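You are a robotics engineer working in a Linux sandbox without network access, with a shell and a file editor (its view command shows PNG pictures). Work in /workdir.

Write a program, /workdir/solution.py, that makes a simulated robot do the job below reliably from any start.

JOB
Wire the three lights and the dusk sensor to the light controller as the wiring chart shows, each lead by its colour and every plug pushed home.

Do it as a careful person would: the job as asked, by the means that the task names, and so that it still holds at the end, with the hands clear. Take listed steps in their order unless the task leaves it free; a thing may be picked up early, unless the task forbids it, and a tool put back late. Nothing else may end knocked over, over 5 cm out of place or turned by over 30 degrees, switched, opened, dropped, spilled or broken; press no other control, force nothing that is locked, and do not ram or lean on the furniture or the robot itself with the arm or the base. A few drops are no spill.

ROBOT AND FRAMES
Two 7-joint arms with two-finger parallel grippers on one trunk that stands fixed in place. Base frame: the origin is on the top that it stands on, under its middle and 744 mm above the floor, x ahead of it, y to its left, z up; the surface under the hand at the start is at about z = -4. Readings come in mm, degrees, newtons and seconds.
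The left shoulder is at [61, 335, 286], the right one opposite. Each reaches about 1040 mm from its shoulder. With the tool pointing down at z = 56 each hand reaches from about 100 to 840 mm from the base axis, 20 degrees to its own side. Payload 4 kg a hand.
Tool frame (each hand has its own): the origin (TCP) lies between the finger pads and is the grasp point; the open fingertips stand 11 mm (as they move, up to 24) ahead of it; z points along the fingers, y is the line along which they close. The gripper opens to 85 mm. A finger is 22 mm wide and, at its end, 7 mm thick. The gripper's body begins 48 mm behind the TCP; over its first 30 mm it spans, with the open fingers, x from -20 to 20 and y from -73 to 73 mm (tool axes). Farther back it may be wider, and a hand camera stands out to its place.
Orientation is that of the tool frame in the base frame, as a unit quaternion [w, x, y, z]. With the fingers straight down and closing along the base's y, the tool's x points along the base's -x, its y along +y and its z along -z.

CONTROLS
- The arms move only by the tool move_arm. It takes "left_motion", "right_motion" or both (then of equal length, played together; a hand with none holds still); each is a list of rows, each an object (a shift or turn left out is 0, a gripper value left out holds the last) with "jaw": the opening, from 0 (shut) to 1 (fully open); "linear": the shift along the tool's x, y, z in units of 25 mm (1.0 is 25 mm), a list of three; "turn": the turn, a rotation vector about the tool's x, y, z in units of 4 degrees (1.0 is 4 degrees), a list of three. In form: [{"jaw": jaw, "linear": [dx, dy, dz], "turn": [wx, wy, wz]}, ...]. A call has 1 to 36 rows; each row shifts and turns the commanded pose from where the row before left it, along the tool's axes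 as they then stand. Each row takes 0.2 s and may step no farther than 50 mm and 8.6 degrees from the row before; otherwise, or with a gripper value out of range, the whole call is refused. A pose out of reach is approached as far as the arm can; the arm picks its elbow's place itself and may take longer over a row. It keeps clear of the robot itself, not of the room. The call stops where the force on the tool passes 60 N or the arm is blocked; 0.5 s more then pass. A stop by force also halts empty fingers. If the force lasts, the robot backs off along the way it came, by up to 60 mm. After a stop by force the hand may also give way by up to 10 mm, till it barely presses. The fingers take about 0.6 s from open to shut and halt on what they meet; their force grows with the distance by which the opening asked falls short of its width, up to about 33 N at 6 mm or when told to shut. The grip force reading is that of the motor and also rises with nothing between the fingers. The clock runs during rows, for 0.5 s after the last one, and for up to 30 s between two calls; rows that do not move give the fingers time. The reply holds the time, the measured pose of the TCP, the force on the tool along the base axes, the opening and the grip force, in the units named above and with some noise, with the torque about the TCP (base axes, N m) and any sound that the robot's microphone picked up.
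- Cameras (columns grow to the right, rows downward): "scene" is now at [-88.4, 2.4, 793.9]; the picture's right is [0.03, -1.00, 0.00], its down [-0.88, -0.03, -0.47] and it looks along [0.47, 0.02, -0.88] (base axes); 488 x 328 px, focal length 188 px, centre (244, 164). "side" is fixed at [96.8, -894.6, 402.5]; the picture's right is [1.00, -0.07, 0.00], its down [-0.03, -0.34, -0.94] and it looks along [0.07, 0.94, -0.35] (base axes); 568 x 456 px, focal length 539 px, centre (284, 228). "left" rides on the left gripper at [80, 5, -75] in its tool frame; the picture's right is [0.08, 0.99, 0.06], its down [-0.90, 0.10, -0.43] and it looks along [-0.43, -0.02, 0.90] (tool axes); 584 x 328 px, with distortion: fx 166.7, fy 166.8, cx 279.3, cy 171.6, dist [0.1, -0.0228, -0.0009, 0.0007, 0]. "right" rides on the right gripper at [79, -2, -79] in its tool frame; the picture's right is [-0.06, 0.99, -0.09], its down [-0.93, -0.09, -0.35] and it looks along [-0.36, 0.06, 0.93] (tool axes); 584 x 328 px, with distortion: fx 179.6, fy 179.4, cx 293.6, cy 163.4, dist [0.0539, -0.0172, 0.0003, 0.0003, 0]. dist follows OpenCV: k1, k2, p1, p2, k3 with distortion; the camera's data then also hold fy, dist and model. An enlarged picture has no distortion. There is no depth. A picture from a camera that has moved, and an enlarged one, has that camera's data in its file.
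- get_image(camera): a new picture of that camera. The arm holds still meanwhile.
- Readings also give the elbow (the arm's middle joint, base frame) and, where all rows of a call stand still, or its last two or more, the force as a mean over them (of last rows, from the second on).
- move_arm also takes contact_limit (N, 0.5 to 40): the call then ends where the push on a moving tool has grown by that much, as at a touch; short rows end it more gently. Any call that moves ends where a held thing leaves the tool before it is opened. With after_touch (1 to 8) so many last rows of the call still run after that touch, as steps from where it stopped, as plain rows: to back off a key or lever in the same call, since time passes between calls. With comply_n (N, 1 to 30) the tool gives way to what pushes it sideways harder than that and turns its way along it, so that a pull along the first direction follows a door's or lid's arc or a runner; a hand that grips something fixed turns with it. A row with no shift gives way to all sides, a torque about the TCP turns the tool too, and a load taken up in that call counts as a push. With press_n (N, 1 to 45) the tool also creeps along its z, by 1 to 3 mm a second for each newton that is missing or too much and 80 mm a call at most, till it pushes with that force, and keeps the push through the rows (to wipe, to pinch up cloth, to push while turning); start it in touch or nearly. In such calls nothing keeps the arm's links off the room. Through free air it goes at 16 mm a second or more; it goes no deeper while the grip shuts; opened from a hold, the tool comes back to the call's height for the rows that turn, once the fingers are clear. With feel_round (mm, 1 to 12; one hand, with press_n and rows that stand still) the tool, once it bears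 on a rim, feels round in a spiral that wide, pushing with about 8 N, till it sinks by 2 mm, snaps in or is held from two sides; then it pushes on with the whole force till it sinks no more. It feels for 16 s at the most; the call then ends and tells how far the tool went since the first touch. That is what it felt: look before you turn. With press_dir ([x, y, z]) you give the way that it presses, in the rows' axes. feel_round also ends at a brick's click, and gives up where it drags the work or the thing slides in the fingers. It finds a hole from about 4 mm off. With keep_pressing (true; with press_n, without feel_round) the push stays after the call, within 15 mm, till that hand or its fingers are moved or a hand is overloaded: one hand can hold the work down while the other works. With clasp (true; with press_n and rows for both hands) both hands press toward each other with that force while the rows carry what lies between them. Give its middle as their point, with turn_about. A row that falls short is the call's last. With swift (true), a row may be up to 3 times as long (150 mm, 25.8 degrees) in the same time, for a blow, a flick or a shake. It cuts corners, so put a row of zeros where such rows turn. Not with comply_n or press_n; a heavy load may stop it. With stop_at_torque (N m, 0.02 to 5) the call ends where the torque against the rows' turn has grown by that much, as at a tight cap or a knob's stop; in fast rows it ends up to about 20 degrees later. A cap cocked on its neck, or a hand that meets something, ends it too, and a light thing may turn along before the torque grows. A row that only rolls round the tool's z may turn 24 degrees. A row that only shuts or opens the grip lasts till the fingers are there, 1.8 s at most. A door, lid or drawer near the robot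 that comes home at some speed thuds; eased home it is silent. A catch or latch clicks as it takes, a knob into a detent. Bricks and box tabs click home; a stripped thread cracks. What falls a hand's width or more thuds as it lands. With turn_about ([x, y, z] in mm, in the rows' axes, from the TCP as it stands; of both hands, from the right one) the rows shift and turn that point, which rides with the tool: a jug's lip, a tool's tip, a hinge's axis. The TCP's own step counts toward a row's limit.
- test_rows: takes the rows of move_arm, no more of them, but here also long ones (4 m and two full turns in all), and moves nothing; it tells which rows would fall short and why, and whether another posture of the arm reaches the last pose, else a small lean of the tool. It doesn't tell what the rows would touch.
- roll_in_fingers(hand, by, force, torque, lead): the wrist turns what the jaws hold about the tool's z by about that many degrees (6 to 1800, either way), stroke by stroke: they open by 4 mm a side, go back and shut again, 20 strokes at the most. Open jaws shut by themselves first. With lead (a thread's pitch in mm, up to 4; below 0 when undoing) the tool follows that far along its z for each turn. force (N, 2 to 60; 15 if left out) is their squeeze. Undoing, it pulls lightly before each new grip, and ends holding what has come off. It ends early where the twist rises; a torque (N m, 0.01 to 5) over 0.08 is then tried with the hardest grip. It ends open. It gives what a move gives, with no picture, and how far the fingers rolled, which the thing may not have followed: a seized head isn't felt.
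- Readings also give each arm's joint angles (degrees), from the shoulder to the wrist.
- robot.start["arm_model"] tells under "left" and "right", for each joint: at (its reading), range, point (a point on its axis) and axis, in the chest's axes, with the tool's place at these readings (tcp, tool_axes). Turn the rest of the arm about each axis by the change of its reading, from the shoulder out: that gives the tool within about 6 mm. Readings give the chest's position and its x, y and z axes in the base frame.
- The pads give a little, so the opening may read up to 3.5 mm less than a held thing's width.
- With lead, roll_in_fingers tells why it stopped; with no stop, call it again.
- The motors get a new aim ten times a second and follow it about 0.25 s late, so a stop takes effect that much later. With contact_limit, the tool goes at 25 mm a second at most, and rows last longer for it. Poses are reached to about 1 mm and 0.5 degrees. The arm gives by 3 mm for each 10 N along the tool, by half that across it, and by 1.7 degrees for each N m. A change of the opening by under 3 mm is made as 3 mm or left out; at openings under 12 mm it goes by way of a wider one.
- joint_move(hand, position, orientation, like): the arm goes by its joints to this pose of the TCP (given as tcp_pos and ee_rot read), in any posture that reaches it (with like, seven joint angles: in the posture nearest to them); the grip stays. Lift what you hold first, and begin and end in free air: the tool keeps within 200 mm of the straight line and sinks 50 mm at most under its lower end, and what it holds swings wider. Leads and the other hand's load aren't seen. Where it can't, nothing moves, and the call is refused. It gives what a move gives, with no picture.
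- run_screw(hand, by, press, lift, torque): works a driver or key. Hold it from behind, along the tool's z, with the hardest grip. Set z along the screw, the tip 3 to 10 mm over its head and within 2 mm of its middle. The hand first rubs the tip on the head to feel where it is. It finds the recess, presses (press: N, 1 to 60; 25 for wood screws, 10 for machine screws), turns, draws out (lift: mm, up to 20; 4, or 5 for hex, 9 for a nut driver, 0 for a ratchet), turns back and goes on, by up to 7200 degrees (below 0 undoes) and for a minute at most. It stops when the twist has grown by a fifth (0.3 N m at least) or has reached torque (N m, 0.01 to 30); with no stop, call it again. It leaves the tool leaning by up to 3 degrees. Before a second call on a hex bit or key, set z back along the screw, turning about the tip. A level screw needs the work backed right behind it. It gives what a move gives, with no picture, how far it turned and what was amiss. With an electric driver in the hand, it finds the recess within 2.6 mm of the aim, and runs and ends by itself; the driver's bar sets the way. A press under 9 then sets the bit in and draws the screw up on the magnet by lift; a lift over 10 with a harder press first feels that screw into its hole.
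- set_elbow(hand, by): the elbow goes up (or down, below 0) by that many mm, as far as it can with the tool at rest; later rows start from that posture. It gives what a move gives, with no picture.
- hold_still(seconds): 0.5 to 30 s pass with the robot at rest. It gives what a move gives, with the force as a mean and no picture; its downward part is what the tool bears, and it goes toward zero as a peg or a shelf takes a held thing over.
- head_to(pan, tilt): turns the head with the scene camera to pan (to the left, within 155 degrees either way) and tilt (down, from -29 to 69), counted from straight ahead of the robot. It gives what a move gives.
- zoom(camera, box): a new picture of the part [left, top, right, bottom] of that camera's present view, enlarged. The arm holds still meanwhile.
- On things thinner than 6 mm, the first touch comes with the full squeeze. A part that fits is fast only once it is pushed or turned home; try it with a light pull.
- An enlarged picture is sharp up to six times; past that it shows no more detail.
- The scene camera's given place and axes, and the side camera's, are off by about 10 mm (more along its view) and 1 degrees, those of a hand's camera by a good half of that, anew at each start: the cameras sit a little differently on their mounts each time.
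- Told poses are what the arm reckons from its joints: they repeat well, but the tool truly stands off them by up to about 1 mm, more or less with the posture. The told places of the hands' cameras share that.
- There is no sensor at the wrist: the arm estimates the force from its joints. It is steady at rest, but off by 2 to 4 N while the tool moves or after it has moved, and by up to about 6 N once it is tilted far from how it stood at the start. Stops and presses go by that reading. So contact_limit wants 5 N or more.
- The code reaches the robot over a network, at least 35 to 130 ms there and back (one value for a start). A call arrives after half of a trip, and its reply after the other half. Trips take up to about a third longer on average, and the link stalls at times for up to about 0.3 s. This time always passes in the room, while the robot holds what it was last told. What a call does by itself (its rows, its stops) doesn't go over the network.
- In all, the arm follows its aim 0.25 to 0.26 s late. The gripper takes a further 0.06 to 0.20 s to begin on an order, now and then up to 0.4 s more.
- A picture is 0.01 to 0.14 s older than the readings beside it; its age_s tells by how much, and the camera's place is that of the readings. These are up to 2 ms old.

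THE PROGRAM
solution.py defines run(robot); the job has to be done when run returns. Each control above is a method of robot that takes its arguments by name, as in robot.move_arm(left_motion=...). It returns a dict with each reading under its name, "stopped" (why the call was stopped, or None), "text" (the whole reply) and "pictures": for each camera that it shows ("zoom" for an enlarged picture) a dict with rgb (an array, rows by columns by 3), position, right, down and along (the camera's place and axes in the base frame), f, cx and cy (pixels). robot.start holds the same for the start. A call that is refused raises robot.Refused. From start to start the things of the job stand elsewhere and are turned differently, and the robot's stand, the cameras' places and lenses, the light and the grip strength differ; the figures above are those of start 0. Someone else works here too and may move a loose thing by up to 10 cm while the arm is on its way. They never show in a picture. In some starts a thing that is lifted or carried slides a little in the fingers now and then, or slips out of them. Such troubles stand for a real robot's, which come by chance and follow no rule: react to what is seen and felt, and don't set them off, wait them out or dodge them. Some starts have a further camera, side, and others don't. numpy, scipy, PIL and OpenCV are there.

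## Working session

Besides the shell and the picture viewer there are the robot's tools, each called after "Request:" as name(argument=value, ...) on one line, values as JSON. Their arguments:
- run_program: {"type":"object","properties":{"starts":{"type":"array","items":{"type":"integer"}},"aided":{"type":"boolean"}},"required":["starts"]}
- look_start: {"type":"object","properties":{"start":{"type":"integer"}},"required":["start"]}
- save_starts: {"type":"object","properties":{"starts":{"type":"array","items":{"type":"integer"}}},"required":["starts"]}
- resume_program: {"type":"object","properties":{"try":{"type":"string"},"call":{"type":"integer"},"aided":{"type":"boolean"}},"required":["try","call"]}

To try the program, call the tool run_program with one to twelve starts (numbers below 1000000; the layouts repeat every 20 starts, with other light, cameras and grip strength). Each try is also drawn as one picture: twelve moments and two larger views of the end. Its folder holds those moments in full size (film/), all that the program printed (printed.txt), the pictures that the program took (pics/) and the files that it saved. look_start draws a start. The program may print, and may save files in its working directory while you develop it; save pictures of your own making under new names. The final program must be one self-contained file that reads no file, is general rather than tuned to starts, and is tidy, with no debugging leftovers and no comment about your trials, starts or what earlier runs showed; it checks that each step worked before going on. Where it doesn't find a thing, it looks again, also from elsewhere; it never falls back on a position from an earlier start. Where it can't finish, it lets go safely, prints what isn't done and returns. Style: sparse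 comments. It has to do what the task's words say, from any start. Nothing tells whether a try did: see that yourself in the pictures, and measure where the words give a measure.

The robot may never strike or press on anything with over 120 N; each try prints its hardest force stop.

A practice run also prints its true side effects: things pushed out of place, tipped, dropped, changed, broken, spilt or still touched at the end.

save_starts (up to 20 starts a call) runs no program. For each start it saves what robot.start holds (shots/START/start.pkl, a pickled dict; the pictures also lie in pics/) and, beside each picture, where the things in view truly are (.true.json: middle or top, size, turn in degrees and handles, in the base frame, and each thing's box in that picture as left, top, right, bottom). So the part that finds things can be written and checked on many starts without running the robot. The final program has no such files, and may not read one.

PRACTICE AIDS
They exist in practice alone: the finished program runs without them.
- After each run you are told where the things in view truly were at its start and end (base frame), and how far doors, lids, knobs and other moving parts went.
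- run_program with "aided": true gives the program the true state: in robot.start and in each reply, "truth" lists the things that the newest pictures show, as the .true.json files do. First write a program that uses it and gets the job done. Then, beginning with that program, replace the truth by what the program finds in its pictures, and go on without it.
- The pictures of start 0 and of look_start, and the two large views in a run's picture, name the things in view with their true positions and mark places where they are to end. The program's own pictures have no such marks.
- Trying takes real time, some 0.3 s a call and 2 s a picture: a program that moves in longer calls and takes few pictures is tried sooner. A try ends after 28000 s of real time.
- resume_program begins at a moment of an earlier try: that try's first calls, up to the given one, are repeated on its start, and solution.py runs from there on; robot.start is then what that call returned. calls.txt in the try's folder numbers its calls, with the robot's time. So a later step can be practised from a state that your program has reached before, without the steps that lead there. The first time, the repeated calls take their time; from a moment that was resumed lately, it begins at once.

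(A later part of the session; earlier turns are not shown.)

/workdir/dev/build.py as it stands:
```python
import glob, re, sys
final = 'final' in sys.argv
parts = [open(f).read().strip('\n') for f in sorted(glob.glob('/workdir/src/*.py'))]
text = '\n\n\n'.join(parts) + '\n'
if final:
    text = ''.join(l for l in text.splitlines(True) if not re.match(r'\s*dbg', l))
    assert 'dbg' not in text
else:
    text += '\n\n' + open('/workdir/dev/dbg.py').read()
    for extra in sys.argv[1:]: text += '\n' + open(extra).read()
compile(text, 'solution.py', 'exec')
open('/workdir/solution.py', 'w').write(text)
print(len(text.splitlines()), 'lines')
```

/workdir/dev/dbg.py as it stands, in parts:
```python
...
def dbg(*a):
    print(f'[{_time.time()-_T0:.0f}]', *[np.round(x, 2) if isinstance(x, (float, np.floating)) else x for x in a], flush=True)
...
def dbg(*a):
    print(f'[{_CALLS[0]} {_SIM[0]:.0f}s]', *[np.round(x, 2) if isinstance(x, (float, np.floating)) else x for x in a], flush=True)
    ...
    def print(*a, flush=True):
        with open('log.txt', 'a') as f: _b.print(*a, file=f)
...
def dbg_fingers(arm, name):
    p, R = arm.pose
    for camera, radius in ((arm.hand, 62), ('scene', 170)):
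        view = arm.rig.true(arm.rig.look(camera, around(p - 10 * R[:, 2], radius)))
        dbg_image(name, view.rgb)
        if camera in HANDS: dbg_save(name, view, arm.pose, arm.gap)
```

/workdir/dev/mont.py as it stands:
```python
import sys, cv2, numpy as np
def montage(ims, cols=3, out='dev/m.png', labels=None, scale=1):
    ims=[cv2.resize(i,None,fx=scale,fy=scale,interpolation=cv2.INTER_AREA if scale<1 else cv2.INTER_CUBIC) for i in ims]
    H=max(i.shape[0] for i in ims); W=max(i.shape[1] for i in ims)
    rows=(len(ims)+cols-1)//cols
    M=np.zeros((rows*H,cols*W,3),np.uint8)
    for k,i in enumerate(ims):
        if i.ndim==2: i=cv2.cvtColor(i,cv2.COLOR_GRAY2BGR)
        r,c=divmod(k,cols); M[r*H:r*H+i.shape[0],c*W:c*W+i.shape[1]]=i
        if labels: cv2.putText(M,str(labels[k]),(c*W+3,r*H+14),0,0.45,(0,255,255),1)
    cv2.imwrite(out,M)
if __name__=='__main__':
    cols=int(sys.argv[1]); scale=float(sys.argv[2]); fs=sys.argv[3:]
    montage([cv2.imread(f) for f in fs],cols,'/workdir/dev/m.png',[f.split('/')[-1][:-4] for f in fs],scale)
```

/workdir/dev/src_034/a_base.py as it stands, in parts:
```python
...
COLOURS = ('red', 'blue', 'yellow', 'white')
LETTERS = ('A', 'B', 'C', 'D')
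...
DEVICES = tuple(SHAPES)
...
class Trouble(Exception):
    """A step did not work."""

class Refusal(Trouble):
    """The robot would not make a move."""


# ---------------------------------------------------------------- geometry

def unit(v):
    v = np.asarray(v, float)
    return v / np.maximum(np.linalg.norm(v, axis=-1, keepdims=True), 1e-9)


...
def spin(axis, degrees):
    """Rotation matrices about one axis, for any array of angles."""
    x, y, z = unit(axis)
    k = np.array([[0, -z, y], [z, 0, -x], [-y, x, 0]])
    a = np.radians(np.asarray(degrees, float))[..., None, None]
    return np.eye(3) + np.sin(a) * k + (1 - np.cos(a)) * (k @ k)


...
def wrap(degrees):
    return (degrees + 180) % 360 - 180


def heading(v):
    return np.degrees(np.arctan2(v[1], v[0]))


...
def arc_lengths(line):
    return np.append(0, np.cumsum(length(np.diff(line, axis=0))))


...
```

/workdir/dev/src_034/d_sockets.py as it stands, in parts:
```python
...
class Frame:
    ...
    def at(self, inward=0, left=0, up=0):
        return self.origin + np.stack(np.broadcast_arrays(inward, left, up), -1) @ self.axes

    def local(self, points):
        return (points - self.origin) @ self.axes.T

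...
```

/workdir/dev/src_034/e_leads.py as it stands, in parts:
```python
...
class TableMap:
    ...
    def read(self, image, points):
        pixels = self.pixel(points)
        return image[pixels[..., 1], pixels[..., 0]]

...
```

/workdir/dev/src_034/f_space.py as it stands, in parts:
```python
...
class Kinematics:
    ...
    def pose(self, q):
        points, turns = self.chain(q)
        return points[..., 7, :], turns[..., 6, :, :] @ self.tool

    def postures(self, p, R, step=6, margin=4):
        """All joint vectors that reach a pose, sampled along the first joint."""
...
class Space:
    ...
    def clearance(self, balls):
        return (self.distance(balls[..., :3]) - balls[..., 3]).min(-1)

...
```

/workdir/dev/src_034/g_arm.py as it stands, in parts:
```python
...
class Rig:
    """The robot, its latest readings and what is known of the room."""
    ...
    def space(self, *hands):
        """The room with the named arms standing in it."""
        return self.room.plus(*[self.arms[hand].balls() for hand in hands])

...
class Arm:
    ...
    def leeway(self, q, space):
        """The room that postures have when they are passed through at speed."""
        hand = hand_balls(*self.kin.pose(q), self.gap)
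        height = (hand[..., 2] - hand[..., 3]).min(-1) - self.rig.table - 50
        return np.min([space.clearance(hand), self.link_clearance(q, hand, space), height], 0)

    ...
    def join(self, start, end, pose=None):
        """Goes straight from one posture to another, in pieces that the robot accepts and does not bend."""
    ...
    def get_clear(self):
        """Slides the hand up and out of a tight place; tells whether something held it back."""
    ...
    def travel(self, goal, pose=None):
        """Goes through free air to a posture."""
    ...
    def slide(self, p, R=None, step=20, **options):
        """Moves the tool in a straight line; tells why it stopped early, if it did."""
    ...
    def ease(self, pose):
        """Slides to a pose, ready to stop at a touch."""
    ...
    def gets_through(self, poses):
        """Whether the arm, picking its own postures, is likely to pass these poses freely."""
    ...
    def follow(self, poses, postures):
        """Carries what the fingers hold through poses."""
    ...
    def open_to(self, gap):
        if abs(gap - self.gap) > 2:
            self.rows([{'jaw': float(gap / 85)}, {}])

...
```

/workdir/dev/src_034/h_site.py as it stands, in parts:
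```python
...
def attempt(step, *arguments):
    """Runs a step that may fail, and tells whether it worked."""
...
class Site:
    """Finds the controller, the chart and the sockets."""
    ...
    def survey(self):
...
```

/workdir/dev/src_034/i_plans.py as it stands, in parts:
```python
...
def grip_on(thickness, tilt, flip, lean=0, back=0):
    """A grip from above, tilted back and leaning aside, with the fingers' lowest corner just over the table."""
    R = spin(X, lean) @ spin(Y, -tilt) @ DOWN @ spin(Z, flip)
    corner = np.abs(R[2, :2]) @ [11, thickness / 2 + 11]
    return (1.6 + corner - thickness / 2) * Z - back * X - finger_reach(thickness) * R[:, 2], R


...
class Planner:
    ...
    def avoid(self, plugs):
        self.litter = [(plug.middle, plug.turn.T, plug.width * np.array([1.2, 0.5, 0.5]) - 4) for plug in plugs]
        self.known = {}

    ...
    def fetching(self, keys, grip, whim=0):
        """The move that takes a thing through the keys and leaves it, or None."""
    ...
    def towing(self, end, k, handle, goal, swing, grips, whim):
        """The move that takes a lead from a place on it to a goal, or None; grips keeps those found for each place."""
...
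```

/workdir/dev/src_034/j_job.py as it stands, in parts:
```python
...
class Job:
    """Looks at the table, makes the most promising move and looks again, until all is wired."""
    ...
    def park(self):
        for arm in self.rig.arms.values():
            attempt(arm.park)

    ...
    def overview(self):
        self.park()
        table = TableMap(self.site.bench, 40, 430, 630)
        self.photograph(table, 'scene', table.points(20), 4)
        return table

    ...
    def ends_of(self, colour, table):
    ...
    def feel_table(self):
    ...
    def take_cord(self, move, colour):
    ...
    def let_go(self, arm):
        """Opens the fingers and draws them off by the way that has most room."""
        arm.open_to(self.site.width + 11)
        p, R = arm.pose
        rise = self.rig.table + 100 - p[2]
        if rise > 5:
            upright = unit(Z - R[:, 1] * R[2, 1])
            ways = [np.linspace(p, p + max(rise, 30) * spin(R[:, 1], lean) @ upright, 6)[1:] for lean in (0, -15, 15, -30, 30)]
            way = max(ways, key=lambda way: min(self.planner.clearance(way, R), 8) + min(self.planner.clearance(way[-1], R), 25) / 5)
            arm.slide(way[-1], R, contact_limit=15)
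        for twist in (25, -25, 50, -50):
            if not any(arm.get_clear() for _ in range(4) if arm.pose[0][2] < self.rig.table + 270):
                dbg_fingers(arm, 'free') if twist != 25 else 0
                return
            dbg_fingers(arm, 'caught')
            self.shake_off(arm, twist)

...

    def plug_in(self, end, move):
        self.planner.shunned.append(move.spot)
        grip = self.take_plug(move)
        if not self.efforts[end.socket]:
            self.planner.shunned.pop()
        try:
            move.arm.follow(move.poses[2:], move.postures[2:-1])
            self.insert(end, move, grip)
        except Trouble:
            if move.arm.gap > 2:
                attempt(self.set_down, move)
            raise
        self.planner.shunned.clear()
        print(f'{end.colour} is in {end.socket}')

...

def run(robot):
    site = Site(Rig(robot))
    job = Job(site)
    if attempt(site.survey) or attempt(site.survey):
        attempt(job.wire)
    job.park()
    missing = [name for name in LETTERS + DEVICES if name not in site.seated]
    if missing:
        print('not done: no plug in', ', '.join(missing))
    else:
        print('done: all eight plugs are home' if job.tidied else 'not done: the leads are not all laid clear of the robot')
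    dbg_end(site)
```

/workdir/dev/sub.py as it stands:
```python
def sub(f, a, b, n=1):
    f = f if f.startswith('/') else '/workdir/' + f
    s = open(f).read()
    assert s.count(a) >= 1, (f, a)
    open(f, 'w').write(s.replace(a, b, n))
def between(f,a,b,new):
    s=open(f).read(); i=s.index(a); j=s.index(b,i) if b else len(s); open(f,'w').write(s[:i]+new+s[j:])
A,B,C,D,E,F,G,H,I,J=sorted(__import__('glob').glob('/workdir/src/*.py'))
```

```bash
cd /workdir && grep -n "def dbg_fingers" -A8 dev/dbg.py; grep -n "def attempt" -A12 src/*.py; grep -n "def hand_clearance" -A10 src/*.py; python3 - <<'EOF'
exec(open('dev/sub.py').read())
sub(A, '''class Refusal(Trouble):
    """The robot would not make a move."""
''', '''class Refusal(Trouble):
    """The robot would not make a move."""


class Tangle(Exception):
    """A lead holds a hand, which cannot leave without tearing at it."""
''')
between(J, "        for twist in (25, -25, 50, -50):", "    def plug_in(", '''        for twist in (30, 60, 90, -60, -90, -90, -90, 60, 120, -45, 45, 0):
            if not any(arm.get_clear() for _ in range(4) if arm.pose[0][2] < self.rig.table + 270):
                dbg_fingers(arm, 'free') if twist != 30 else 0
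                return
            dbg_fingers(arm, 'caught')
            self.shake_off(arm, twist)
        raise Tangle(f'a lead has caught on the {arm.hand} hand')

    def shake_off(self, arm, twist):
        """Gives slack to a loop that has caught on the fingers, and turns them out of it."""
        p, R = arm.pose
        dbg('shake', p, arm.force, twist)
        toward = unit(unit(arm.force) - 0.2 * Z)
        for share, far, veer in itertools.product((1, 0.5, 0), (160, 120, 80, 40), (0, -35, 35)):
            low, turns = p + far * spin(Z, veer) @ toward, R @ spin(Z, np.linspace(0, share * twist, 6))
            low[2] = max(low[2], self.rig.table + 45)
            room = min(self.planner.clearance(np.linspace(p, low, 8), R), self.planner.clearance(low, turns))
            if room > 12 and (not share or arm.gets_through([(low, turn) for turn in turns])):
                dbg('  slack', share, far, veer)
                arm.slide(low, contact_limit=12)
                arm.open_to(48)
                arm.slide(arm.aim[0], turns[-1], contact_limit=9)
                arm.open_to(self.site.width)
                return

''')
between(J, "def run(robot):", None, '''def run(robot):
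    site = Site(Rig(robot))
    job = Job(site)
    try:
        if attempt(site.survey) or attempt(site.survey):
            attempt(job.wire)
        job.park()
    except Tangle as tangle:
        job.tidied = False
        print(tangle)
    missing = [name for name in LETTERS + DEVICES if name not in site.seated]
    if missing:
        print('not done: no plug in', ', '.join(missing))
    else:
        print('done: all eight plugs are home' if job.tidied else 'not done: the leads are not all laid clear of the robot')
''' + ''.join(l for l in open(J).read()[open(J).read().index('def run(robot):'):].splitlines(True) if 'dbg' in l))
EOF
tail -22 src/j_job.py; diff <(tail -20 dev/src_034/j_job.py) <(tail -25 src/j_job.py)
```

```text
105:def dbg_fingers(arm, name):
106-    p, R = arm.pose
107-    for camera, radius in ((arm.hand, 62), ('scene', 170)):
108-        view = arm.rig.true(arm.rig.look(camera, around(p - 10 * R[:, 2], radius)))
109-        dbg_image(name, view.rgb)
110-        if camera in HANDS: dbg_save(name, view, arm.pose, arm.gap)
src/h_site.py:3:def attempt(step, *arguments):
src/h_site.py-4-    """Runs a step that may fail, and tells whether it worked."""
src/h_site.py-5-    try:
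src/h_site.py-6-        step(*arguments)
src/h_site.py-7-    except Trouble as trouble:
src/h_site.py-8-        print(trouble)
src/h_site.py-9-        return False
src/h_site.py-10-    return True
src/h_site.py-11-
src/h_site.py-12-
src/h_site.py-13-class Site:
src/h_site.py-14-    """Finds the controller, the chart and the sockets."""
src/h_site.py-15-
src/g_arm.py:45:    def hand_clearance(self, p, R, gap, space):
src/g_arm.py-46-        balls = hand_balls(p, R, gap)
src/g_arm.py-47-        bulky = balls[..., 3] > 10
src/g_arm.py-48-        return np.minimum(space.clearance(balls), np.where(bulky, balls[..., 2] - balls[..., 3] - self.table - 12, 99).min(-1))
src/g_arm.py-49-
src/g_arm.py-50-    def true(self, view):
src/g_arm.py-51-        return view.corrected(self.errors[view.camera])
src/g_arm.py-52-
src/g_arm.py-53-    def eye(self, camera):
src/g_arm.py-54-        """The camera as it stands now, without a new picture."""
src/g_arm.py-55-        return self.true(self.arms[camera].camera.moved(*self.arms[camera].pose) if camera in HANDS else self.head)
                    self.park()
                    attempt(self.check_seat, name)
            if len(seated) == 8 or self.idle == 3:
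                return


def run(robot):
    site = Site(Rig(robot))
    job = Job(site)
    try:
        if attempt(site.survey) or attempt(site.survey):
            attempt(job.wire)
        job.park()
    except Tangle as tangle:
        job.tidied = False
        print(tangle)
    missing = [name for name in LETTERS + DEVICES if name not in site.seated]
    if missing:
        print('not done: no plug in', ', '.join(missing))
    else:
        print('done: all eight plugs are home' if job.tidied else 'not done: the leads are not all laid clear of the robot')
    dbg_end(site)
0a1
>                 self.tidied = attempt(self.tidy)
12,14c13,19
<     if attempt(site.survey) or attempt(site.survey):
<         attempt(job.wire)
<     job.park()
---
>     try:
>         if attempt(site.survey) or attempt(site.survey):
>             attempt(job.wire)
>         job.park()
>     except Tangle as tangle:
>         job.tidied = False
>         print(tangle)
```

```bash
cd /workdir && cat > dev/x_hook.py <<'EOF'
def hook_once(job, colour, tilt, opening):
    site, rig = job.site, job.rig
    bench = site.bench
    table = job.overview()
    end = job.ends_of(colour, table)[0]
    job.planner.avoid(table.plugs)
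    arc = arc_lengths(end.run)
    holds = sorted(job.planner.holds(end, table), key=lambda h: abs(arc[h[0]] - arc[-1] / 2) - h[1])
    mid = sum(site.sockets[n].origin for n in site.chart[colour]) / 2
    goal = mid - 150 * bench.inward
    goal[2] = rig.table + 3
    move = None
    for k, _, _ in holds:
        swing = wrap(2 * (heading(bench.left) - heading(np.gradient(end.run, axis=0)[k]))) / 2
        move = job.planner.towing(end, k, None, goal, swing, {}, 0)
        if move and move.slant < 5: break
    if not move: raise Trouble('no tow')
    arm = move.arm
    try:
        job.take_cord(move, colour)
        arm.follow(move.poses[2:-1], move.postures[2:-2])
        p, R = arm.pose
        R2 = spin(bench.left, tilt) @ R
        dbg('HOOK room', job.planner.clearance(p, R2), job.planner.clearance(p - 90 * bench.inward - 15 * Z, R2))
        if job.planner.clearance(p, R2) < 3: raise Trouble('no room')
        arm.slide(p, R2, contact_limit=12)
        arm.slide(p - 90 * bench.inward - 15 * Z, contact_limit=6)
        arm.open_to(opening)
        arm.slide(arm.aim[0] - 45 * bench.inward - 10 * Z, contact_limit=12)
        dbg('HOOK pulled', arm.pose[0], arm.force)
        dbg_fingers(arm, 'hooked')
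        q = arm.aim[0] - 20 * R2[:, 2] + 20 * R[:, 2] + 25 * Z + 5 * bench.inward
        arm.slide(q, R, contact_limit=14)
        dbg_fingers(arm, 'upright')
    finally:
        job.let_go(arm)


def run(robot):
    site = Site(Rig(robot))
    job = Job(site)
    site.survey()
    job.feel_table()
    wired = lambda: [c for c in COLOURS if set(site.chart[c]) <= set(site.seated)]
    while not wired(): attempt(job.advance)
    for trial, (tilt, opening) in enumerate([(45, 16), (50, 30), (45, 30), (50, 16), (50, 16), (45, 24)]):
        dbg('TRIAL', trial)
        attempt(hook_once, job, wired()[0], tilt, opening)
    job.park()
EOF
python3 dev/build.py dev/x_hook.py
```

```text
2408 lines
```

Request:
run_program(starts=[503,507])

```text
start 503: the program ran to its end; ended at 352 s after 302 calls; force stops 0; side effects: none; picture: runs/035_start503/film.png
truly, at the start (base frame, mm): red lead middle [173.0, 108.0, 0.0]; red plug middle [218.0, 344.0, 6.0], turned 137.0 degrees; red plug middle [156.0, -152.0, 5.0], turned -13.0 degrees; blue lead middle [226.0, 34.0, 2.0]; blue plug middle [135.0, 288.0, 5.0], turned -62.0 degrees; blue plug middle [299.0, -228.0, 5.0], turned -177.0 degrees; yellow lead middle [253.0, 85.0, 0.0]; yellow plug middle [256.0, 357.0, 5.0], turned -151.0 degrees; yellow plug middle [217.0, -186.0, 5.0], turned -100.0 degrees; white lead middle [225.0, -81.0, 1.0]; white plug middle [211.0, 192.0, 5.0], turned -87.0 degrees; white plug middle [241.0, -353.0, 5.0], turned -89.0 degrees; wiring chart middle [572.0, 46.0, 133.0], turned -86.0 degrees; tie carton middle [646.0, -487.0, 22.0], turned -54.0 degrees
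truly, at the end (base frame, mm): red lead middle [153.0, 104.0, 0.0]; red plug middle [218.0, 345.0, 6.0], turned 140.0 degrees; red plug middle [119.0, -162.0, 5.0], turned 31.0 degrees; blue lead middle [225.0, 33.0, 2.0]; blue plug middle [135.0, 288.0, 5.0], turned -62.0 degrees; blue plug middle [299.0, -228.0, 5.0], turned -158.0 degrees; yellow lead middle [240.0, 76.0, 0.0]; yellow plug middle [258.0, 347.0, 5.0], turned 156.0 degrees; yellow plug middle [163.0, -183.0, 5.0], turned -113.0 degrees; white lead middle [206.0, -153.0, 27.0]; white plug middle [327.0, -98.0, 36.0], turned 92.0 degrees; white plug middle [335.0, -220.0, 36.0], turned 98.0 degrees

start 507: the program ran to its end; ended at 362 s after 264 calls; force stops 0; side effects: none; picture: runs/035_start507/film.png
truly, at the start (base frame, mm): red lead middle [307.0, 286.0, 0.0]; red plug middle [517.0, 451.0, 5.0], turned -108.0 degrees; red plug middle [83.0, 159.0, 5.0], turned 64.0 degrees; blue lead middle [245.0, 355.0, -1.0]; blue plug middle [324.0, 588.0, 5.0], turned -111.0 degrees; blue plug middle [28.0, 232.0, 5.0], turned -133.0 degrees; yellow lead middle [332.0, 379.0, -1.0]; yellow plug middle [467.0, 609.0, 5.0], turned -103.0 degrees; yellow plug middle [143.0, 190.0, 5.0], turned -164.0 degrees; white lead middle [307.0, 216.0, -1.0]; white plug middle [482.0, 403.0, 5.0], turned -139.0 degrees; white plug middle [122.0, 62.0, 5.0], turned -142.0 degrees; wiring chart middle [466.0, -28.0, 135.0], turned -136.0 degrees
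truly, at the end (base frame, mm): red lead middle [331.0, 400.0, 19.0]; red plug middle [470.0, 348.0, 39.0], turned 145.0 degrees; red plug middle [391.0, 258.0, 38.0], turned -179.0 degrees; blue lead middle [245.0, 355.0, -1.0]; blue plug middle [324.0, 588.0, 5.0], turned -110.0 degrees; blue plug middle [28.0, 232.0, 5.0], turned -133.0 degrees; yellow lead middle [332.0, 379.0, -1.0]; yellow plug middle [467.0, 609.0, 5.0], turned -103.0 degrees; yellow plug middle [143.0, 190.0, 5.0], turned -163.0 degrees; white lead middle [307.0, 217.0, -1.0]; white plug middle [482.0, 403.0, 5.0], turned -143.0 degrees; white plug middle [122.0, 62.0, 5.0], turned -142.0 degrees
```

```bash
cd /workdir; for s in 503 507; do sed -n '/TRIAL 0/,$p' runs/035_start$s/log.txt | cut -c1-150 | head -70; done; ls runs/035_start503 runs/035_start507 | grep -E "hooked|upright|caught|free" | grep jpg
```

```text
[169 235s] TRIAL 0
[188 250s]   cord off [-1.  0. -0.]
[192 258s]   > move_arm stopped in row 11 (left hand): the force on the tool changed by as much as was asked; the commanded pose now lies on the row's
[194 260s]   cord grip 2.8 [1.2 1.5 1.2] 1.76
[196 264s]   ease left off [ 5.5  1.  -0.4] 0.36 F [ 6.3 -1.8  0. ] q [ 71.6  46.7  -8.9  83.2  16.   51.3 -10.4] plan None
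[197 266s]   > move_arm stopped in row 2 (left hand): the force on the tool changed by as much as was asked; the commanded pose now lies on the row's 
the left hand was stopped: stopped in row 2 (left hand): the force on the tool changed by as much as was asked; the commanded pose now lies on the row
[202 279s] TRIAL 1
[221 294s]   cord off [0. 0. 0.]
[225 301s]   > move_arm stopped in row 12 (left hand): the force on the tool changed by as much as was asked; the commanded pose now lies on the row's
[227 303s]   cord grip 2.0 [-0.6  1.3  1.5] 0.36
[234 315s] HOOK room 35.74 20.56
[236 319s]   > move_arm stopped in row 2 (left hand): the force on the tool changed by as much as was asked; the commanded pose now lies on the row's 
[238 324s] HOOK pulled [ 140.3 -171.7   58.5] [1.4 1.8 0. ]
[248 339s] TRIAL 2
no tow
[263 345s] TRIAL 3
no tow
[276 345s] TRIAL 4
no tow
[289 345s] TRIAL 5
no tow
[155 232s] TRIAL 0
[169 244s]   cord off [-8. -8. -0.]
[171 245s]   cord off [ 0. -1.  0.]
[175 252s]   > move_arm stopped in row 12 (left hand): the force on the tool changed by as much as was asked; the commanded pose now lies on the row's
[177 254s]   cord grip 2.9 [-0.3 -0.7  0.3] 1.56
[178 257s]   ease left off [ 2.2 -3.  -0.8] 0.29 F [ 4.1 -7.3 -6.3] q [  -0.5   28.    12.5  126.1   -4.4   22.2 -130.6] plan None
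[179 258s]   ease left off [ 5.1 -3.8 -1.7] 0.73 F [ 10.  -10.4  -8.5] q [   5.1   28.1   18.   127.2   -8.3   22.7 -141. ] plan None
[180 260s]   ease left off [ 9.7 -5.6 -1.6] 0.83 F [ 17.3 -13.6  -9.3] q [  10.5   28.4   23.3  127.8  -12.5   24.  -151.6] plan None
the left hand is held back
[185 275s] TRIAL 1
[199 296s]   cord off [-11. -17.  -0.]
[201 297s]   cord off [ 0. -1.  0.]
another cord lies against the red one
[205 309s] TRIAL 2
[219 322s]   cord off [-10. -18.  -0.]
[221 323s]   cord off [ 0. -1.  0.]
[225 330s]   > move_arm stopped in row 10 (left hand): the force on the tool changed by as much as was asked; the commanded pose now lies on the row's
[227 332s]   cord grip 2.5 [ 0.1 -0.4  0.3] 1.66
[228 334s]   > move_arm stopped in row 3 (left hand): the force on the tool changed by as much as was asked; the commanded pose now lies on the row's 
the left hand was stopped: stopped in row 3 (left hand): the force on the tool changed by as much as was asked; the commanded pose now lies on the row
[233 350s] TRIAL 3
no tow
[244 355s] TRIAL 4
no tow
[254 355s] TRIAL 5
no tow
d0239_030_hooked.jpg
d0240_032_hooked.jpg
d0242_033_upright.jpg
d0243_035_upright.jpg
```

```bash
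cd /workdir && python3 dev/mont.py 4 0.55 runs/035_start503/d0239_030_hooked.jpg runs/035_start503/d0240_032_hooked.jpg runs/035_start503/d0242_033_upright.jpg runs/035_start503/d0243_035_upright.jpg $(ls runs/032_start*/d*caught.jpg runs/031_start*/d*caught.jpg | head -24)
```

```text
(no output)
```

View /workdir/dev/m.png

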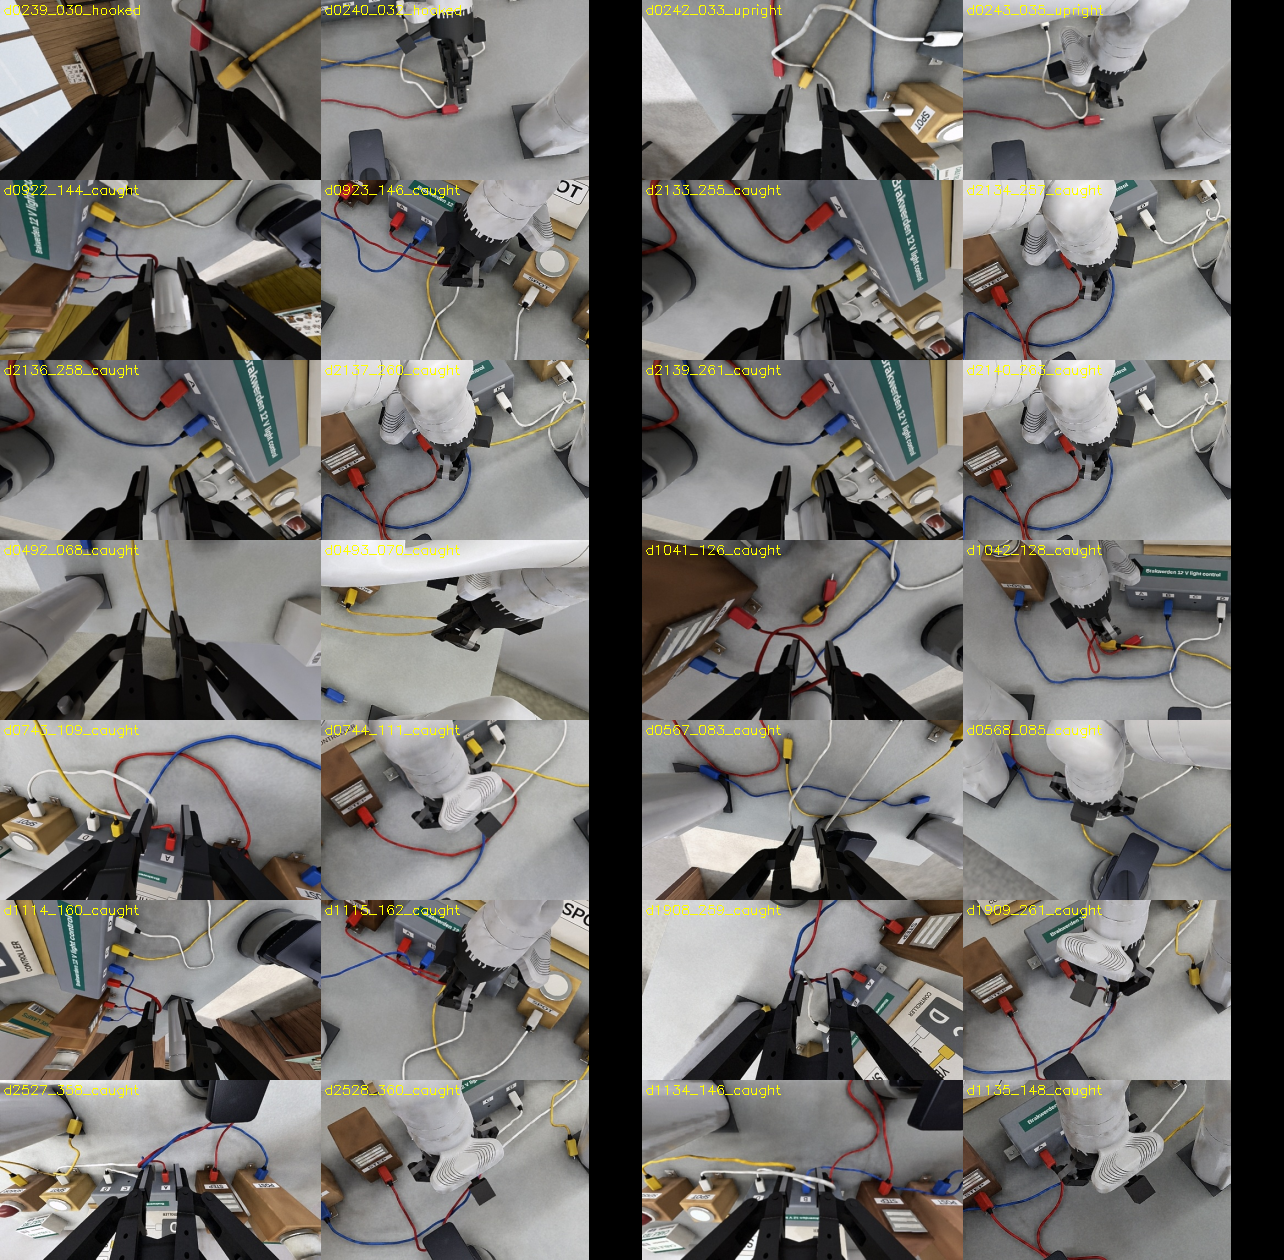

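```bash
cd /workdir && python3 - <<'EOF'
exec(open('dev/sub.py').read())
sub(J, """        for share, far, veer in itertools.product((1, 0.5, 0), (160, 120, 80, 40), (0, -35, 35)):
            low, turns = p + far * spin(Z, veer) @ toward, R @ spin(Z, np.linspace(0, share * twist, 6))
""", """        ways = [spin(Z, veer) @ toward * [1, 1, sink] for sink in (1, 0) for veer in (0, -35, 35)]
        for share, far, way in itertools.product((1, 0.5, 0), (160, 120, 80, 40), ways):
            low, turns = p + far * way, R @ spin(Z, np.linspace(0, share * twist, 6))
""")
sub(J, "dbg('  slack', share, far, veer)", "dbg('  slack', share, far, way)")
sub(J, """            room = min(self.planner.clearance(np.linspace(p, low, 8), R), self.planner.clearance(low, turns))
            if room > 12 and (not share or arm.gets_through([(low, turn) for turn in turns])):
""", """            poses = [(place, R) for place in np.linspace(p, low, 6)] + [(low, turn) for turn in turns]
            if self.planner.clearance(*map(np.array, zip(*poses))) > 12 and (not share or arm.gets_through(poses)):
""")
EOF
cat > dev/x_hook.py <<'EOF'
def hook_once(job, k):
    site, rig = job.site, job.rig
    bench = site.bench
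    rnd = np.random.default_rng(k)
    job.park()
    for _ in range(200):
        spot = bench.at(rnd.uniform(-220, -70), rnd.uniform(-330, 330), 50)
        move = job.planner.fetching([[*spot, rnd.uniform(0, 360), 0]], grip_on(6, rnd.choice([0, 16, 31]), 0), 100)
        if move: break
    arm = move.arm
    arm.travel(move.postures[0], move.poses[0])
    arm.ease(move.poses[1])
    real, count = arm.get_clear, [0]
    def fake():
        count[0] += 1
        if count[0] > 9: return real()
        stopped = real() if arm.pose[0][2] < rig.table + 130 else None
        pull = 6 * unit(bench.at(-40, bench.local(spot)[1] + rnd.uniform(-150, 150), 35) - arm.pose[0])
        dbg('  fake', stopped, arm.pose[0], 'q', arm.q, 'leeway', arm.leeway(arm.q, rig.space(arm.other)))
        rig.now[f'{arm.hand}_contact_force'] = pull
        return True
    arm.get_clear = fake
    try: job.let_go(arm)
    finally: del arm.get_clear


def dbg_fingers(arm, name): pass


def run(robot):
    site = Site(Rig(robot))
    job = Job(site)
    site.survey()
    job.feel_table()
    for trial in range(4):
        dbg('TRIAL', trial)
        attempt(hook_once, job, trial)
    job.park()
EOF
sed -n 1,30p src/g_arm.py; grep -n "def force" -B1 -A4 src/g_arm.py
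```

```text
# ---------------------------------------------------------------- moving and looking

def pose_between(start, end, share):
    turn = Rotation.from_matrix(start[1].T @ end[1]).as_rotvec()
    return start[0] + share * (end[0] - start[0]), start[1] @ Rotation.from_rotvec(share * turn).as_matrix()


def angle_between(R0, R1):
    return np.degrees(Rotation.from_matrix(R0.T @ R1).magnitude())


def joint_line(start, end):
    return np.linspace(start, end, 3 + int(np.abs(end - start).max() / 1.5))


class Rig:
    """The robot, its latest readings and what is known of the room."""

    def __init__(self, robot):
        self.robot, self.state = robot, robot.start
        self.errors = {camera: np.zeros(6) for camera in CAMERAS}
        self.head = View.of('scene', robot.start['pictures']['scene'])
        self.arms = {hand: Arm(self, hand) for hand in HANDS}
        self.posts = np.array([arm.foot for arm in self.arms.values()] + [np.zeros(3)])
        self.stand = robot_stand(self.posts[:2])
        self.room = self.stand
        self.table = -4.0
        self.heard = ''

    def call(self, control, **arguments):
112-    @property
113:    def force(self):
114-        return self.reading('contact_force')
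115-
116-    @property
117-    def pose(self):
```

```bash
cd /workdir && sed -i "s/rig.now\[f'{arm.hand}_contact_force'\] = pull/rig.state = {**rig.state, f'{arm.hand}_contact_force': pull}/" dev/x_hook.py && python3 dev/build.py dev/x_hook.py
```

```text
2398 lines
```

Request:
run_program(starts=[517,503])

```text
start 517: the program ran to its end; ended at 767 s after 303 calls; force stops 0; side effects: none; picture: runs/036_start517/film.png
truly, at the start (base frame, mm): red lead middle [159.0, -99.0, 3.0]; red plug middle [192.0, 170.0, 7.0], turned -74.0 degrees; red plug middle [128.0, -369.0, 7.0], turned 158.0 degrees; blue lead middle [9.0, -295.0, 2.0]; blue plug middle [111.0, -71.0, 7.0], turned -135.0 degrees; blue plug middle [80.0, -520.0, 7.0], turned -47.0 degrees; yellow lead middle [183.0, -41.0, 2.0]; yellow plug middle [159.0, 231.0, 7.0], turned -17.0 degrees; yellow plug middle [173.0, -310.0, 8.0], turned 166.0 degrees; white lead middle [158.0, -183.0, 2.0]; white plug middle [106.0, 84.0, 7.0], turned 179.0 degrees; white plug middle [180.0, -454.0, 7.0], turned -87.0 degrees; wiring chart middle [502.0, -221.0, 125.0], turned -92.0 degrees; lamp carton middle [501.0, 325.0, 41.0], turned -97.0 degrees
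truly, at the end (base frame, mm): red lead middle [159.0, -99.0, 3.0]; red plug middle [192.0, 170.0, 7.0], turned -74.0 degrees; blue lead middle [9.0, -295.0, 2.0]; blue plug middle [111.0, -71.0, 7.0], turned -135.0 degrees; blue plug middle [80.0, -520.0, 7.0], turned -47.0 degrees; yellow lead middle [183.0, -41.0, 2.0]; yellow plug middle [159.0, 231.0, 7.0], turned -17.0 degrees; yellow plug middle [173.0, -310.0, 8.0], turned 166.0 degrees; white lead middle [158.0, -183.0, 2.0]; white plug middle [106.0, 84.0, 7.0], turned 179.0 degrees; white plug middle [180.0, -454.0, 7.0], turned -87.0 degrees

start 503: the program ran to its end; ended at 601 s after 234 calls; force stops 0; side effects: none; picture: runs/036_start503/film.png
truly, at the start (base frame, mm): red lead middle [173.0, 108.0, 0.0]; red plug middle [218.0, 344.0, 6.0], turned 137.0 degrees; red plug middle [156.0, -152.0, 5.0], turned -13.0 degrees; blue lead middle [226.0, 34.0, 2.0]; blue plug middle [135.0, 288.0, 5.0], turned -62.0 degrees; blue plug middle [299.0, -228.0, 5.0], turned -177.0 degrees; yellow lead middle [253.0, 85.0, 0.0]; yellow plug middle [256.0, 357.0, 5.0], turned -151.0 degrees; yellow plug middle [217.0, -186.0, 5.0], turned -100.0 degrees; white lead middle [225.0, -81.0, 1.0]; white plug middle [211.0, 192.0, 5.0], turned -87.0 degrees; white plug middle [241.0, -353.0, 5.0], turned -89.0 degrees; wiring chart middle [572.0, 46.0, 133.0], turned -86.0 degrees; tie carton middle [646.0, -487.0, 22.0], turned -54.0 degrees
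truly, at the end (base frame, mm): red lead middle [173.0, 108.0, 0.0]; red plug middle [218.0, 345.0, 6.0], turned 142.0 degrees; red plug middle [156.0, -152.0, 5.0], turned -15.0 degrees; blue lead middle [229.0, 35.0, 2.0]; blue plug middle [135.0, 288.0, 5.0], turned -61.0 degrees; blue plug middle [295.0, -228.0, 5.0], turned -158.0 degrees; yellow lead middle [254.0, 87.0, 0.0]; yellow plug middle [256.0, 359.0, 5.0], turned -109.0 degrees; yellow plug middle [202.0, -175.0, 5.0], turned -118.0 degrees; white lead middle [232.0, -72.0, 1.0]; white plug middle [212.0, 199.0, 5.0], turned -88.0 degrees; white plug middle [243.0, -341.0, 5.0], turned -81.0 degrees
```

```bash
cd /workdir; for s in 517 503; do sed -n '/TRIAL 0/,$p' runs/036_start$s/log.txt | grep -v "shake" | sed -E 's/^\[[0-9]+ ([0-9]+)s\] +/\1 /; s/ +/ /g; s/\.[0-9]*//g' | cut -c1-110 | paste -d'|' - - ; done
```

```text
218 TRIAL 0|240 fake False [ 94 94 155] q [ 74 26 -15 103 9 51 -55] leeway 52
240 slack 1 160 [ 0 0 -0]|254 fake False [ 84 147 75] q [ 84 39 -3 97 3 43 -81] leeway 1
254 slack 1 40 [ 0 -0 -0]|266 fake False [117 138 127] q [ 92 33 15 96 -10 51 -125] leeway 54
266 slack 0 40 [ 0 0 -0]|276 fake False [136 159 170] q [ 99 34 28 89 -17 61 -162] leeway 46
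276 slack 1 160 [ 0 0 -0 ]|285 fake None [166 220 170] q [ 85 40 13 73 -9 67 -108] leeway 19
285 slack 1 160 [-0 -0 -0]|302 fake False [107 104 146] q [ 72 29 -15 101 9 51 -38] leeway 54
302 slack 1 80 [ 0 0 -0]|315 fake False [145 144 160] q [ 55 38 -41 90 27 62 40] leeway 46
315 slack 1 160 [ 0 -0 -0 ]|327 fake None [181 30 160] q [ 26 39 -69 109 42 62 119] leeway 39
327 slack 1 160 [-0 0 -0]|343 fake False [137 125 115] q [ 51 42 -46 97 36 56 62] leeway 42
343 slack 1 160 [-0 -0 -0 ]|367 TRIAL 1
388 fake False [ 70 -136 175 ] q [ 78 48 -51 86 56 91 28] leeway 41|388 slack 1 160 [ 0 0 -0]
402 fake False [ 164 -128 115] q [ 66 52 -51 95 65 83 58] leeway 38|402 slack 1 80 [ 0 -0 -0 ]
414 fake False [ 205 -146 184] q [ 58 51 -61 88 67 93 128] leeway 30|414 slack 0 160 [-0 0 -0 ]
422 fake None [203 -72 184] q [ 50 49 -72 103 67 95 163] leeway 54|422 slack 1 160 [-0 -0 -0]
438 fake False [ 179 -171 109 ] q [ 64 59 -58 86 72 90 106] leeway 9|438 slack 0 160 [ 0 0 -0]
449 fake False [ 160 -149 103] q [ 65 59 -59 91 71 90 101] leeway 26|449 slack 0 80 [ 0 -0 -0]
452 > move_arm None ['left hand out of reach, approached as far as the arm can: row 4 (row 4: the arm would me|460 fake False [ 175 -150 122] q [ 63 57 -59 90 70 90 104] leeway 29
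460 slack 1 160 [ 0 0 -0 ]|472 fake False [ 213 -133 206] q [ 60 43 -52 89 59 86 28 ] leeway 46
472 slack 1 40 [-0 -0 -0]|480 fake None [ 208 -142 177] q [ 58 49 -59 89 66 90 82] leeway 36
480 slack 0 40 [-0 -0 -0]|495 TRIAL 2
524 fake False [ 45 -165 162] q [ 94 25 10 105 -22 37 -129 ] leeway 54|524 slack 1 160 [ 0 -0 -0]
538 fake False [ 148 -212 118] q [ 73 36 -0 95 -17 37 -92] leeway 42|538 slack 1 160 [ 0 0 -0 ]
551 fake False [ 215 -161 188 ] q [ 50 29 -21 95 -3 46 -36] leeway 54|551 slack 1 160 [-0 0 -0 ]
561 fake None [205 -93 187] q [ 27 28 -47 107 12 42 41] leeway 54|561 slack 1 160 [-0 -0 -0 ]
569 fake None [ 201 -146 187] q [ 46 28 -27 98 1 44 -10] leeway 54|569 slack 1 160 [-0 -0 -0 ]
580 fake None [ 200 -220 187] q [ 67 33 -1 85 -14 51 -91] leeway 54|580 slack 0 160 [-0 -0 -0 ]
590 fake None [ 198 -286 187] q [ 76 41 10 71 -22 58 -134] leeway 37|590 slack 0 80 [ 0 0 -1 ]
602 fake False [ 197 -234 165] q [ 82 37 20 85 -32 53 -168] leeway 54|602 slack 0 160 [ 0 0 -0 ]
608 fake None [ 199 -209 165] q [ 81 34 20 89 -32 51 -166] leeway 54|608 slack 1 160 [ 0 0 -0 ]
626 TRIAL 3|645 fake False [ 144 -210 162] q [ 69 36 -4 84 -15 55 -95] leeway 44
645 slack 1 160 [ 0 0 -0 ]|653 fake None [ 194 -152 162] q [ 56 33 -12 92 -11 53 -61] leeway 54
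653 slack 1 160 [ 0 0 -0 ]|662 fake None [201 -84 162] q [ 39 29 -29 103 -2 48 -5] leeway 54
662 slack 1 160 [-0 -0 -0]|679 fake False [ 132 -181 127 ] q [ 43 46 -50 92 26 49 50] leeway 37
679 slack 1 160 [ 0 0 -0 ]|691 fake False [ 214 -169 196] q [ 41 38 -37 83 7 60 13] leeway 54
691 slack 1 160 [-0 0 -0 ]|699 fake None [ 203 -158 196] q [ 55 32 -13 87 -9 58 -63] leeway 54
699 slack 1 160 [-0 -0 -0]|716 fake False [ 115 -225 115] q [ 83 40 11 87 -29 51 -147] leeway 37
716 slack 0 120 [ 0 -0 -0 ]|728 fake False [ 204 -266 186] q [ 75 44 13 65 -27 70 -147] leeway 45
728 slack 1 160 [-0 0 -0]|744 fake False [ 138 -177 141] q [ 68 34 -4 93 -16 48 -93 ] leeway 54
744 slack 1 160 [ 0 -0 -0 ]|
105 TRIAL 0|128 fake False [ 224 -181 171 ] q [67 37 -7 78 5 63 89] leeway 54
128 slack 1 160 [ 0 0 -0]|142 fake False [ 240 -106 100] q [ 56 37 -16 97 13 47 116 ] leeway 28
142 slack 1 120 [ 0 0 -0]|155 fake False [216 -27 100] q [ 40 33 -36 113 28 42 161] leeway 29
155 slack 0 160 [ 0 -0 -0]|169 fake False [ 222 -157 113] q [ 51 44 -35 87 28 57 160] leeway 42
169 slack 1 160 [ 0 0 -0]|183 fake False [262 -58 114 ] q [ 48 32 -19 103 14 45 119] leeway 42
183 slack 1 160 [-0 -0 -0]|199 fake False [ 238 -168 112] q [75 40 8 85 -7 54 40] leeway 41
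199 slack 1 160 [-0 0 -0]|215 fake False [219 -42 112] q [ 93 31 37 111 -26 45 -25] leeway 41
215 slack 1 160 [ 0 -0 -0 ]|230 fake False [ 273 -131 182] q [ 98 43 61 86 -39 73 -107] leeway 34
230 slack 1 160 [ 0 -0 -0]|247 fake False [ 300 -239 138] q [ 85 54 44 61 -35 76 -61] leeway 52
247 slack 1 160 [-0 0 -0]|274 TRIAL 1
289 > move_arm None ["right hand out of reach, approached as far as the arm can: row 4 (row 4: the arm would m|289 ease right off [-5 -6 32] 0 F [2 0 0] q [ 80 39 -14 103 68 29 83] plan None
the right hand is held back|289 TRIAL 2
315 fake False [ 163 -159 171] q [ 64 26 -21 104 22 37 148 ] leeway 54|315 slack 1 80 [ 0 0 -0]
327 fake False [ 195 -120 179] q [ 37 29 -51 108 41 42 165] leeway 54|327 slack 0 160 [ 0 -0 -0]
341 fake False [ 234 -144 99] q [ 41 40 -42 108 53 34 160] leeway 25|341 slack 0 160 [ 0 -0 -0]
354 fake False [ 237 -271 111] q [ 51 51 -43 81 49 49 168] leeway 37|354 slack 0 160 [ 0 -0 -0 ]
365 > move_arm None ['left hand out of reach, approached as far as the arm can: row 4 (row 4: joint 7 at its e|365 fake False [ 305 -342 165] q [ 48 76 -94 52 89 88 175] leeway 54
365 slack 0 160 [-0 0 -0]|379 fake False [ 256 -262 84] q [ 38 80 -91 83 93 83 154] leeway 10
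379 slack 1 160 [ 0 0 -0 ]|394 fake False [ 254 -124 112] q [ 23 77 -98 109 90 87 52] leeway 37
394 slack 1 160 [ 0 -0 -0 ]|407 fake False [ 261 -178 140] q [ 29 76 -99 97 89 89 -31] leeway 54
407 slack 1 160 [-0 -0 -0]|422 fake False [ 255 -269 85] q [ 39 80 -90 82 93 82 33] leeway 12
422 slack 1 120 [-0 0 -0]|447 TRIAL 3
469 fake False [ 137 -196 171] q [ 59 17 -30 129 19 67 5] leeway 54|469 slack 1 160 [ 0 0 -0]
484 fake False [ 257 -193 136] q [ 52 23 -13 126 30 58 -9] leeway 54|484 slack 1 160 [ 0 -0 -0 ]
492 fake None [ 318 -219 136] q [ 54 23 3 124 30 53 -55] leeway 35|492 slack 1 160 [-0 0 -0 ]
500 fake None [ 307 -197 136] q [ 73 25 24 123 20 51 -136 ] leeway 39|500 slack 1 160 [ 0 -0 -0 ]
510 fake None [ 315 -294 135] q [ 54 18 16 134 34 43 -78] leeway 40|510 slack 1 160 [-0 0 -0]
526 fake False [ 237 -200 112] q [ 48 26 -21 130 34 54 -18] leeway 37|526 slack 1 120 [ 0 -0 -0 ]
540 fake False [ 290 -277 181] q [ 14 14 -38 130 37 62 90 ] leeway 54|540 slack 1 160 [-0 0 -1 ]
557 fake False [ 241 -234 99] q [ 21 37 -55 136 51 64 139] leeway 25|557 slack 1 160 [ 0 0 -0 ]
570 fake False [ 281 -135 169] q [ 32 30 -42 113 37 75 103] leeway 54|570 slack 1 160 [-0 -0 -0]
```

```bash
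cd /workdir && python3 - <<'EOF'
exec(open('dev/sub.py').read())
sub(J, """        ways = [spin(Z, veer) @ toward * [1, 1, sink] for sink in (1, 0) for veer in (0, -35, 35)]
        for share, far, way in itertools.product((1, 0.5, 0), (160, 120, 80, 40), ways):
            low, turns = p + far * way, R @ spin(Z, np.linspace(0, share * twist, 6))
""", """        ways = [far * toward * [1, 1, sink] for far, sink in [(160, 1), (120, 1), (80, 1), (100, 0), (40, 1), (50, 0)]]
        for share, way, veer in itertools.product((1, 0.5, 0), ways, (0, -35, 35)):
            low, turns = p + spin(Z, veer) @ way, R @ spin(Z, np.linspace(0, share * twist, 6))
""")
sub(J, "dbg('  slack', share, far, way)", "dbg('  slack', share, way, veer)")
EOF
python3 dev/build.py; cat dev/brief.sh dev/maps.sh
```

```text
2359 lines
#!/bin/bash
grep -e ' try .* plug [lr]' -e '\] draw ' -e 'pushed.*snap 0' -e '^[a-z]' -e 'thud' -e 'heard: pop' /workdir/runs/$1/log.txt | grep -v -e '^chart' | sed -e 's/ [0-9]*s\]/]/' -e 's/\. / /g' -e 's/\.\]/]/g' -e 's/  */ /g' -e 's/ swing.*then/ then/' -e 's/ snag.*//' -e 's/^the //' -e 's/ n[0-9]* h[0-9]*$//' -e 's/ off .*//' -e 's/ try / /' -e 's/ draw / /' -e 's/ \(red\|blue\|yellow\|white\) \([A-Z]\)/ \2/' -e 's/^[a-z]* is in /OK /' | cut -c1-60 | paste -sd'|'
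#!/bin/bash
# maps.sh cols scale run:call ...
c=$1; s=$2; shift; shift; L=""
for x in "$@"; do r=${x%%:*}; for k in $(echo ${x##*:} | tr ',' ' '); do L="$L $(ls /workdir/runs/$r/d$(printf %04d $k)_*map.jpg)"; done; done
python3 /workdir/dev/mont.py $c $s $L
```

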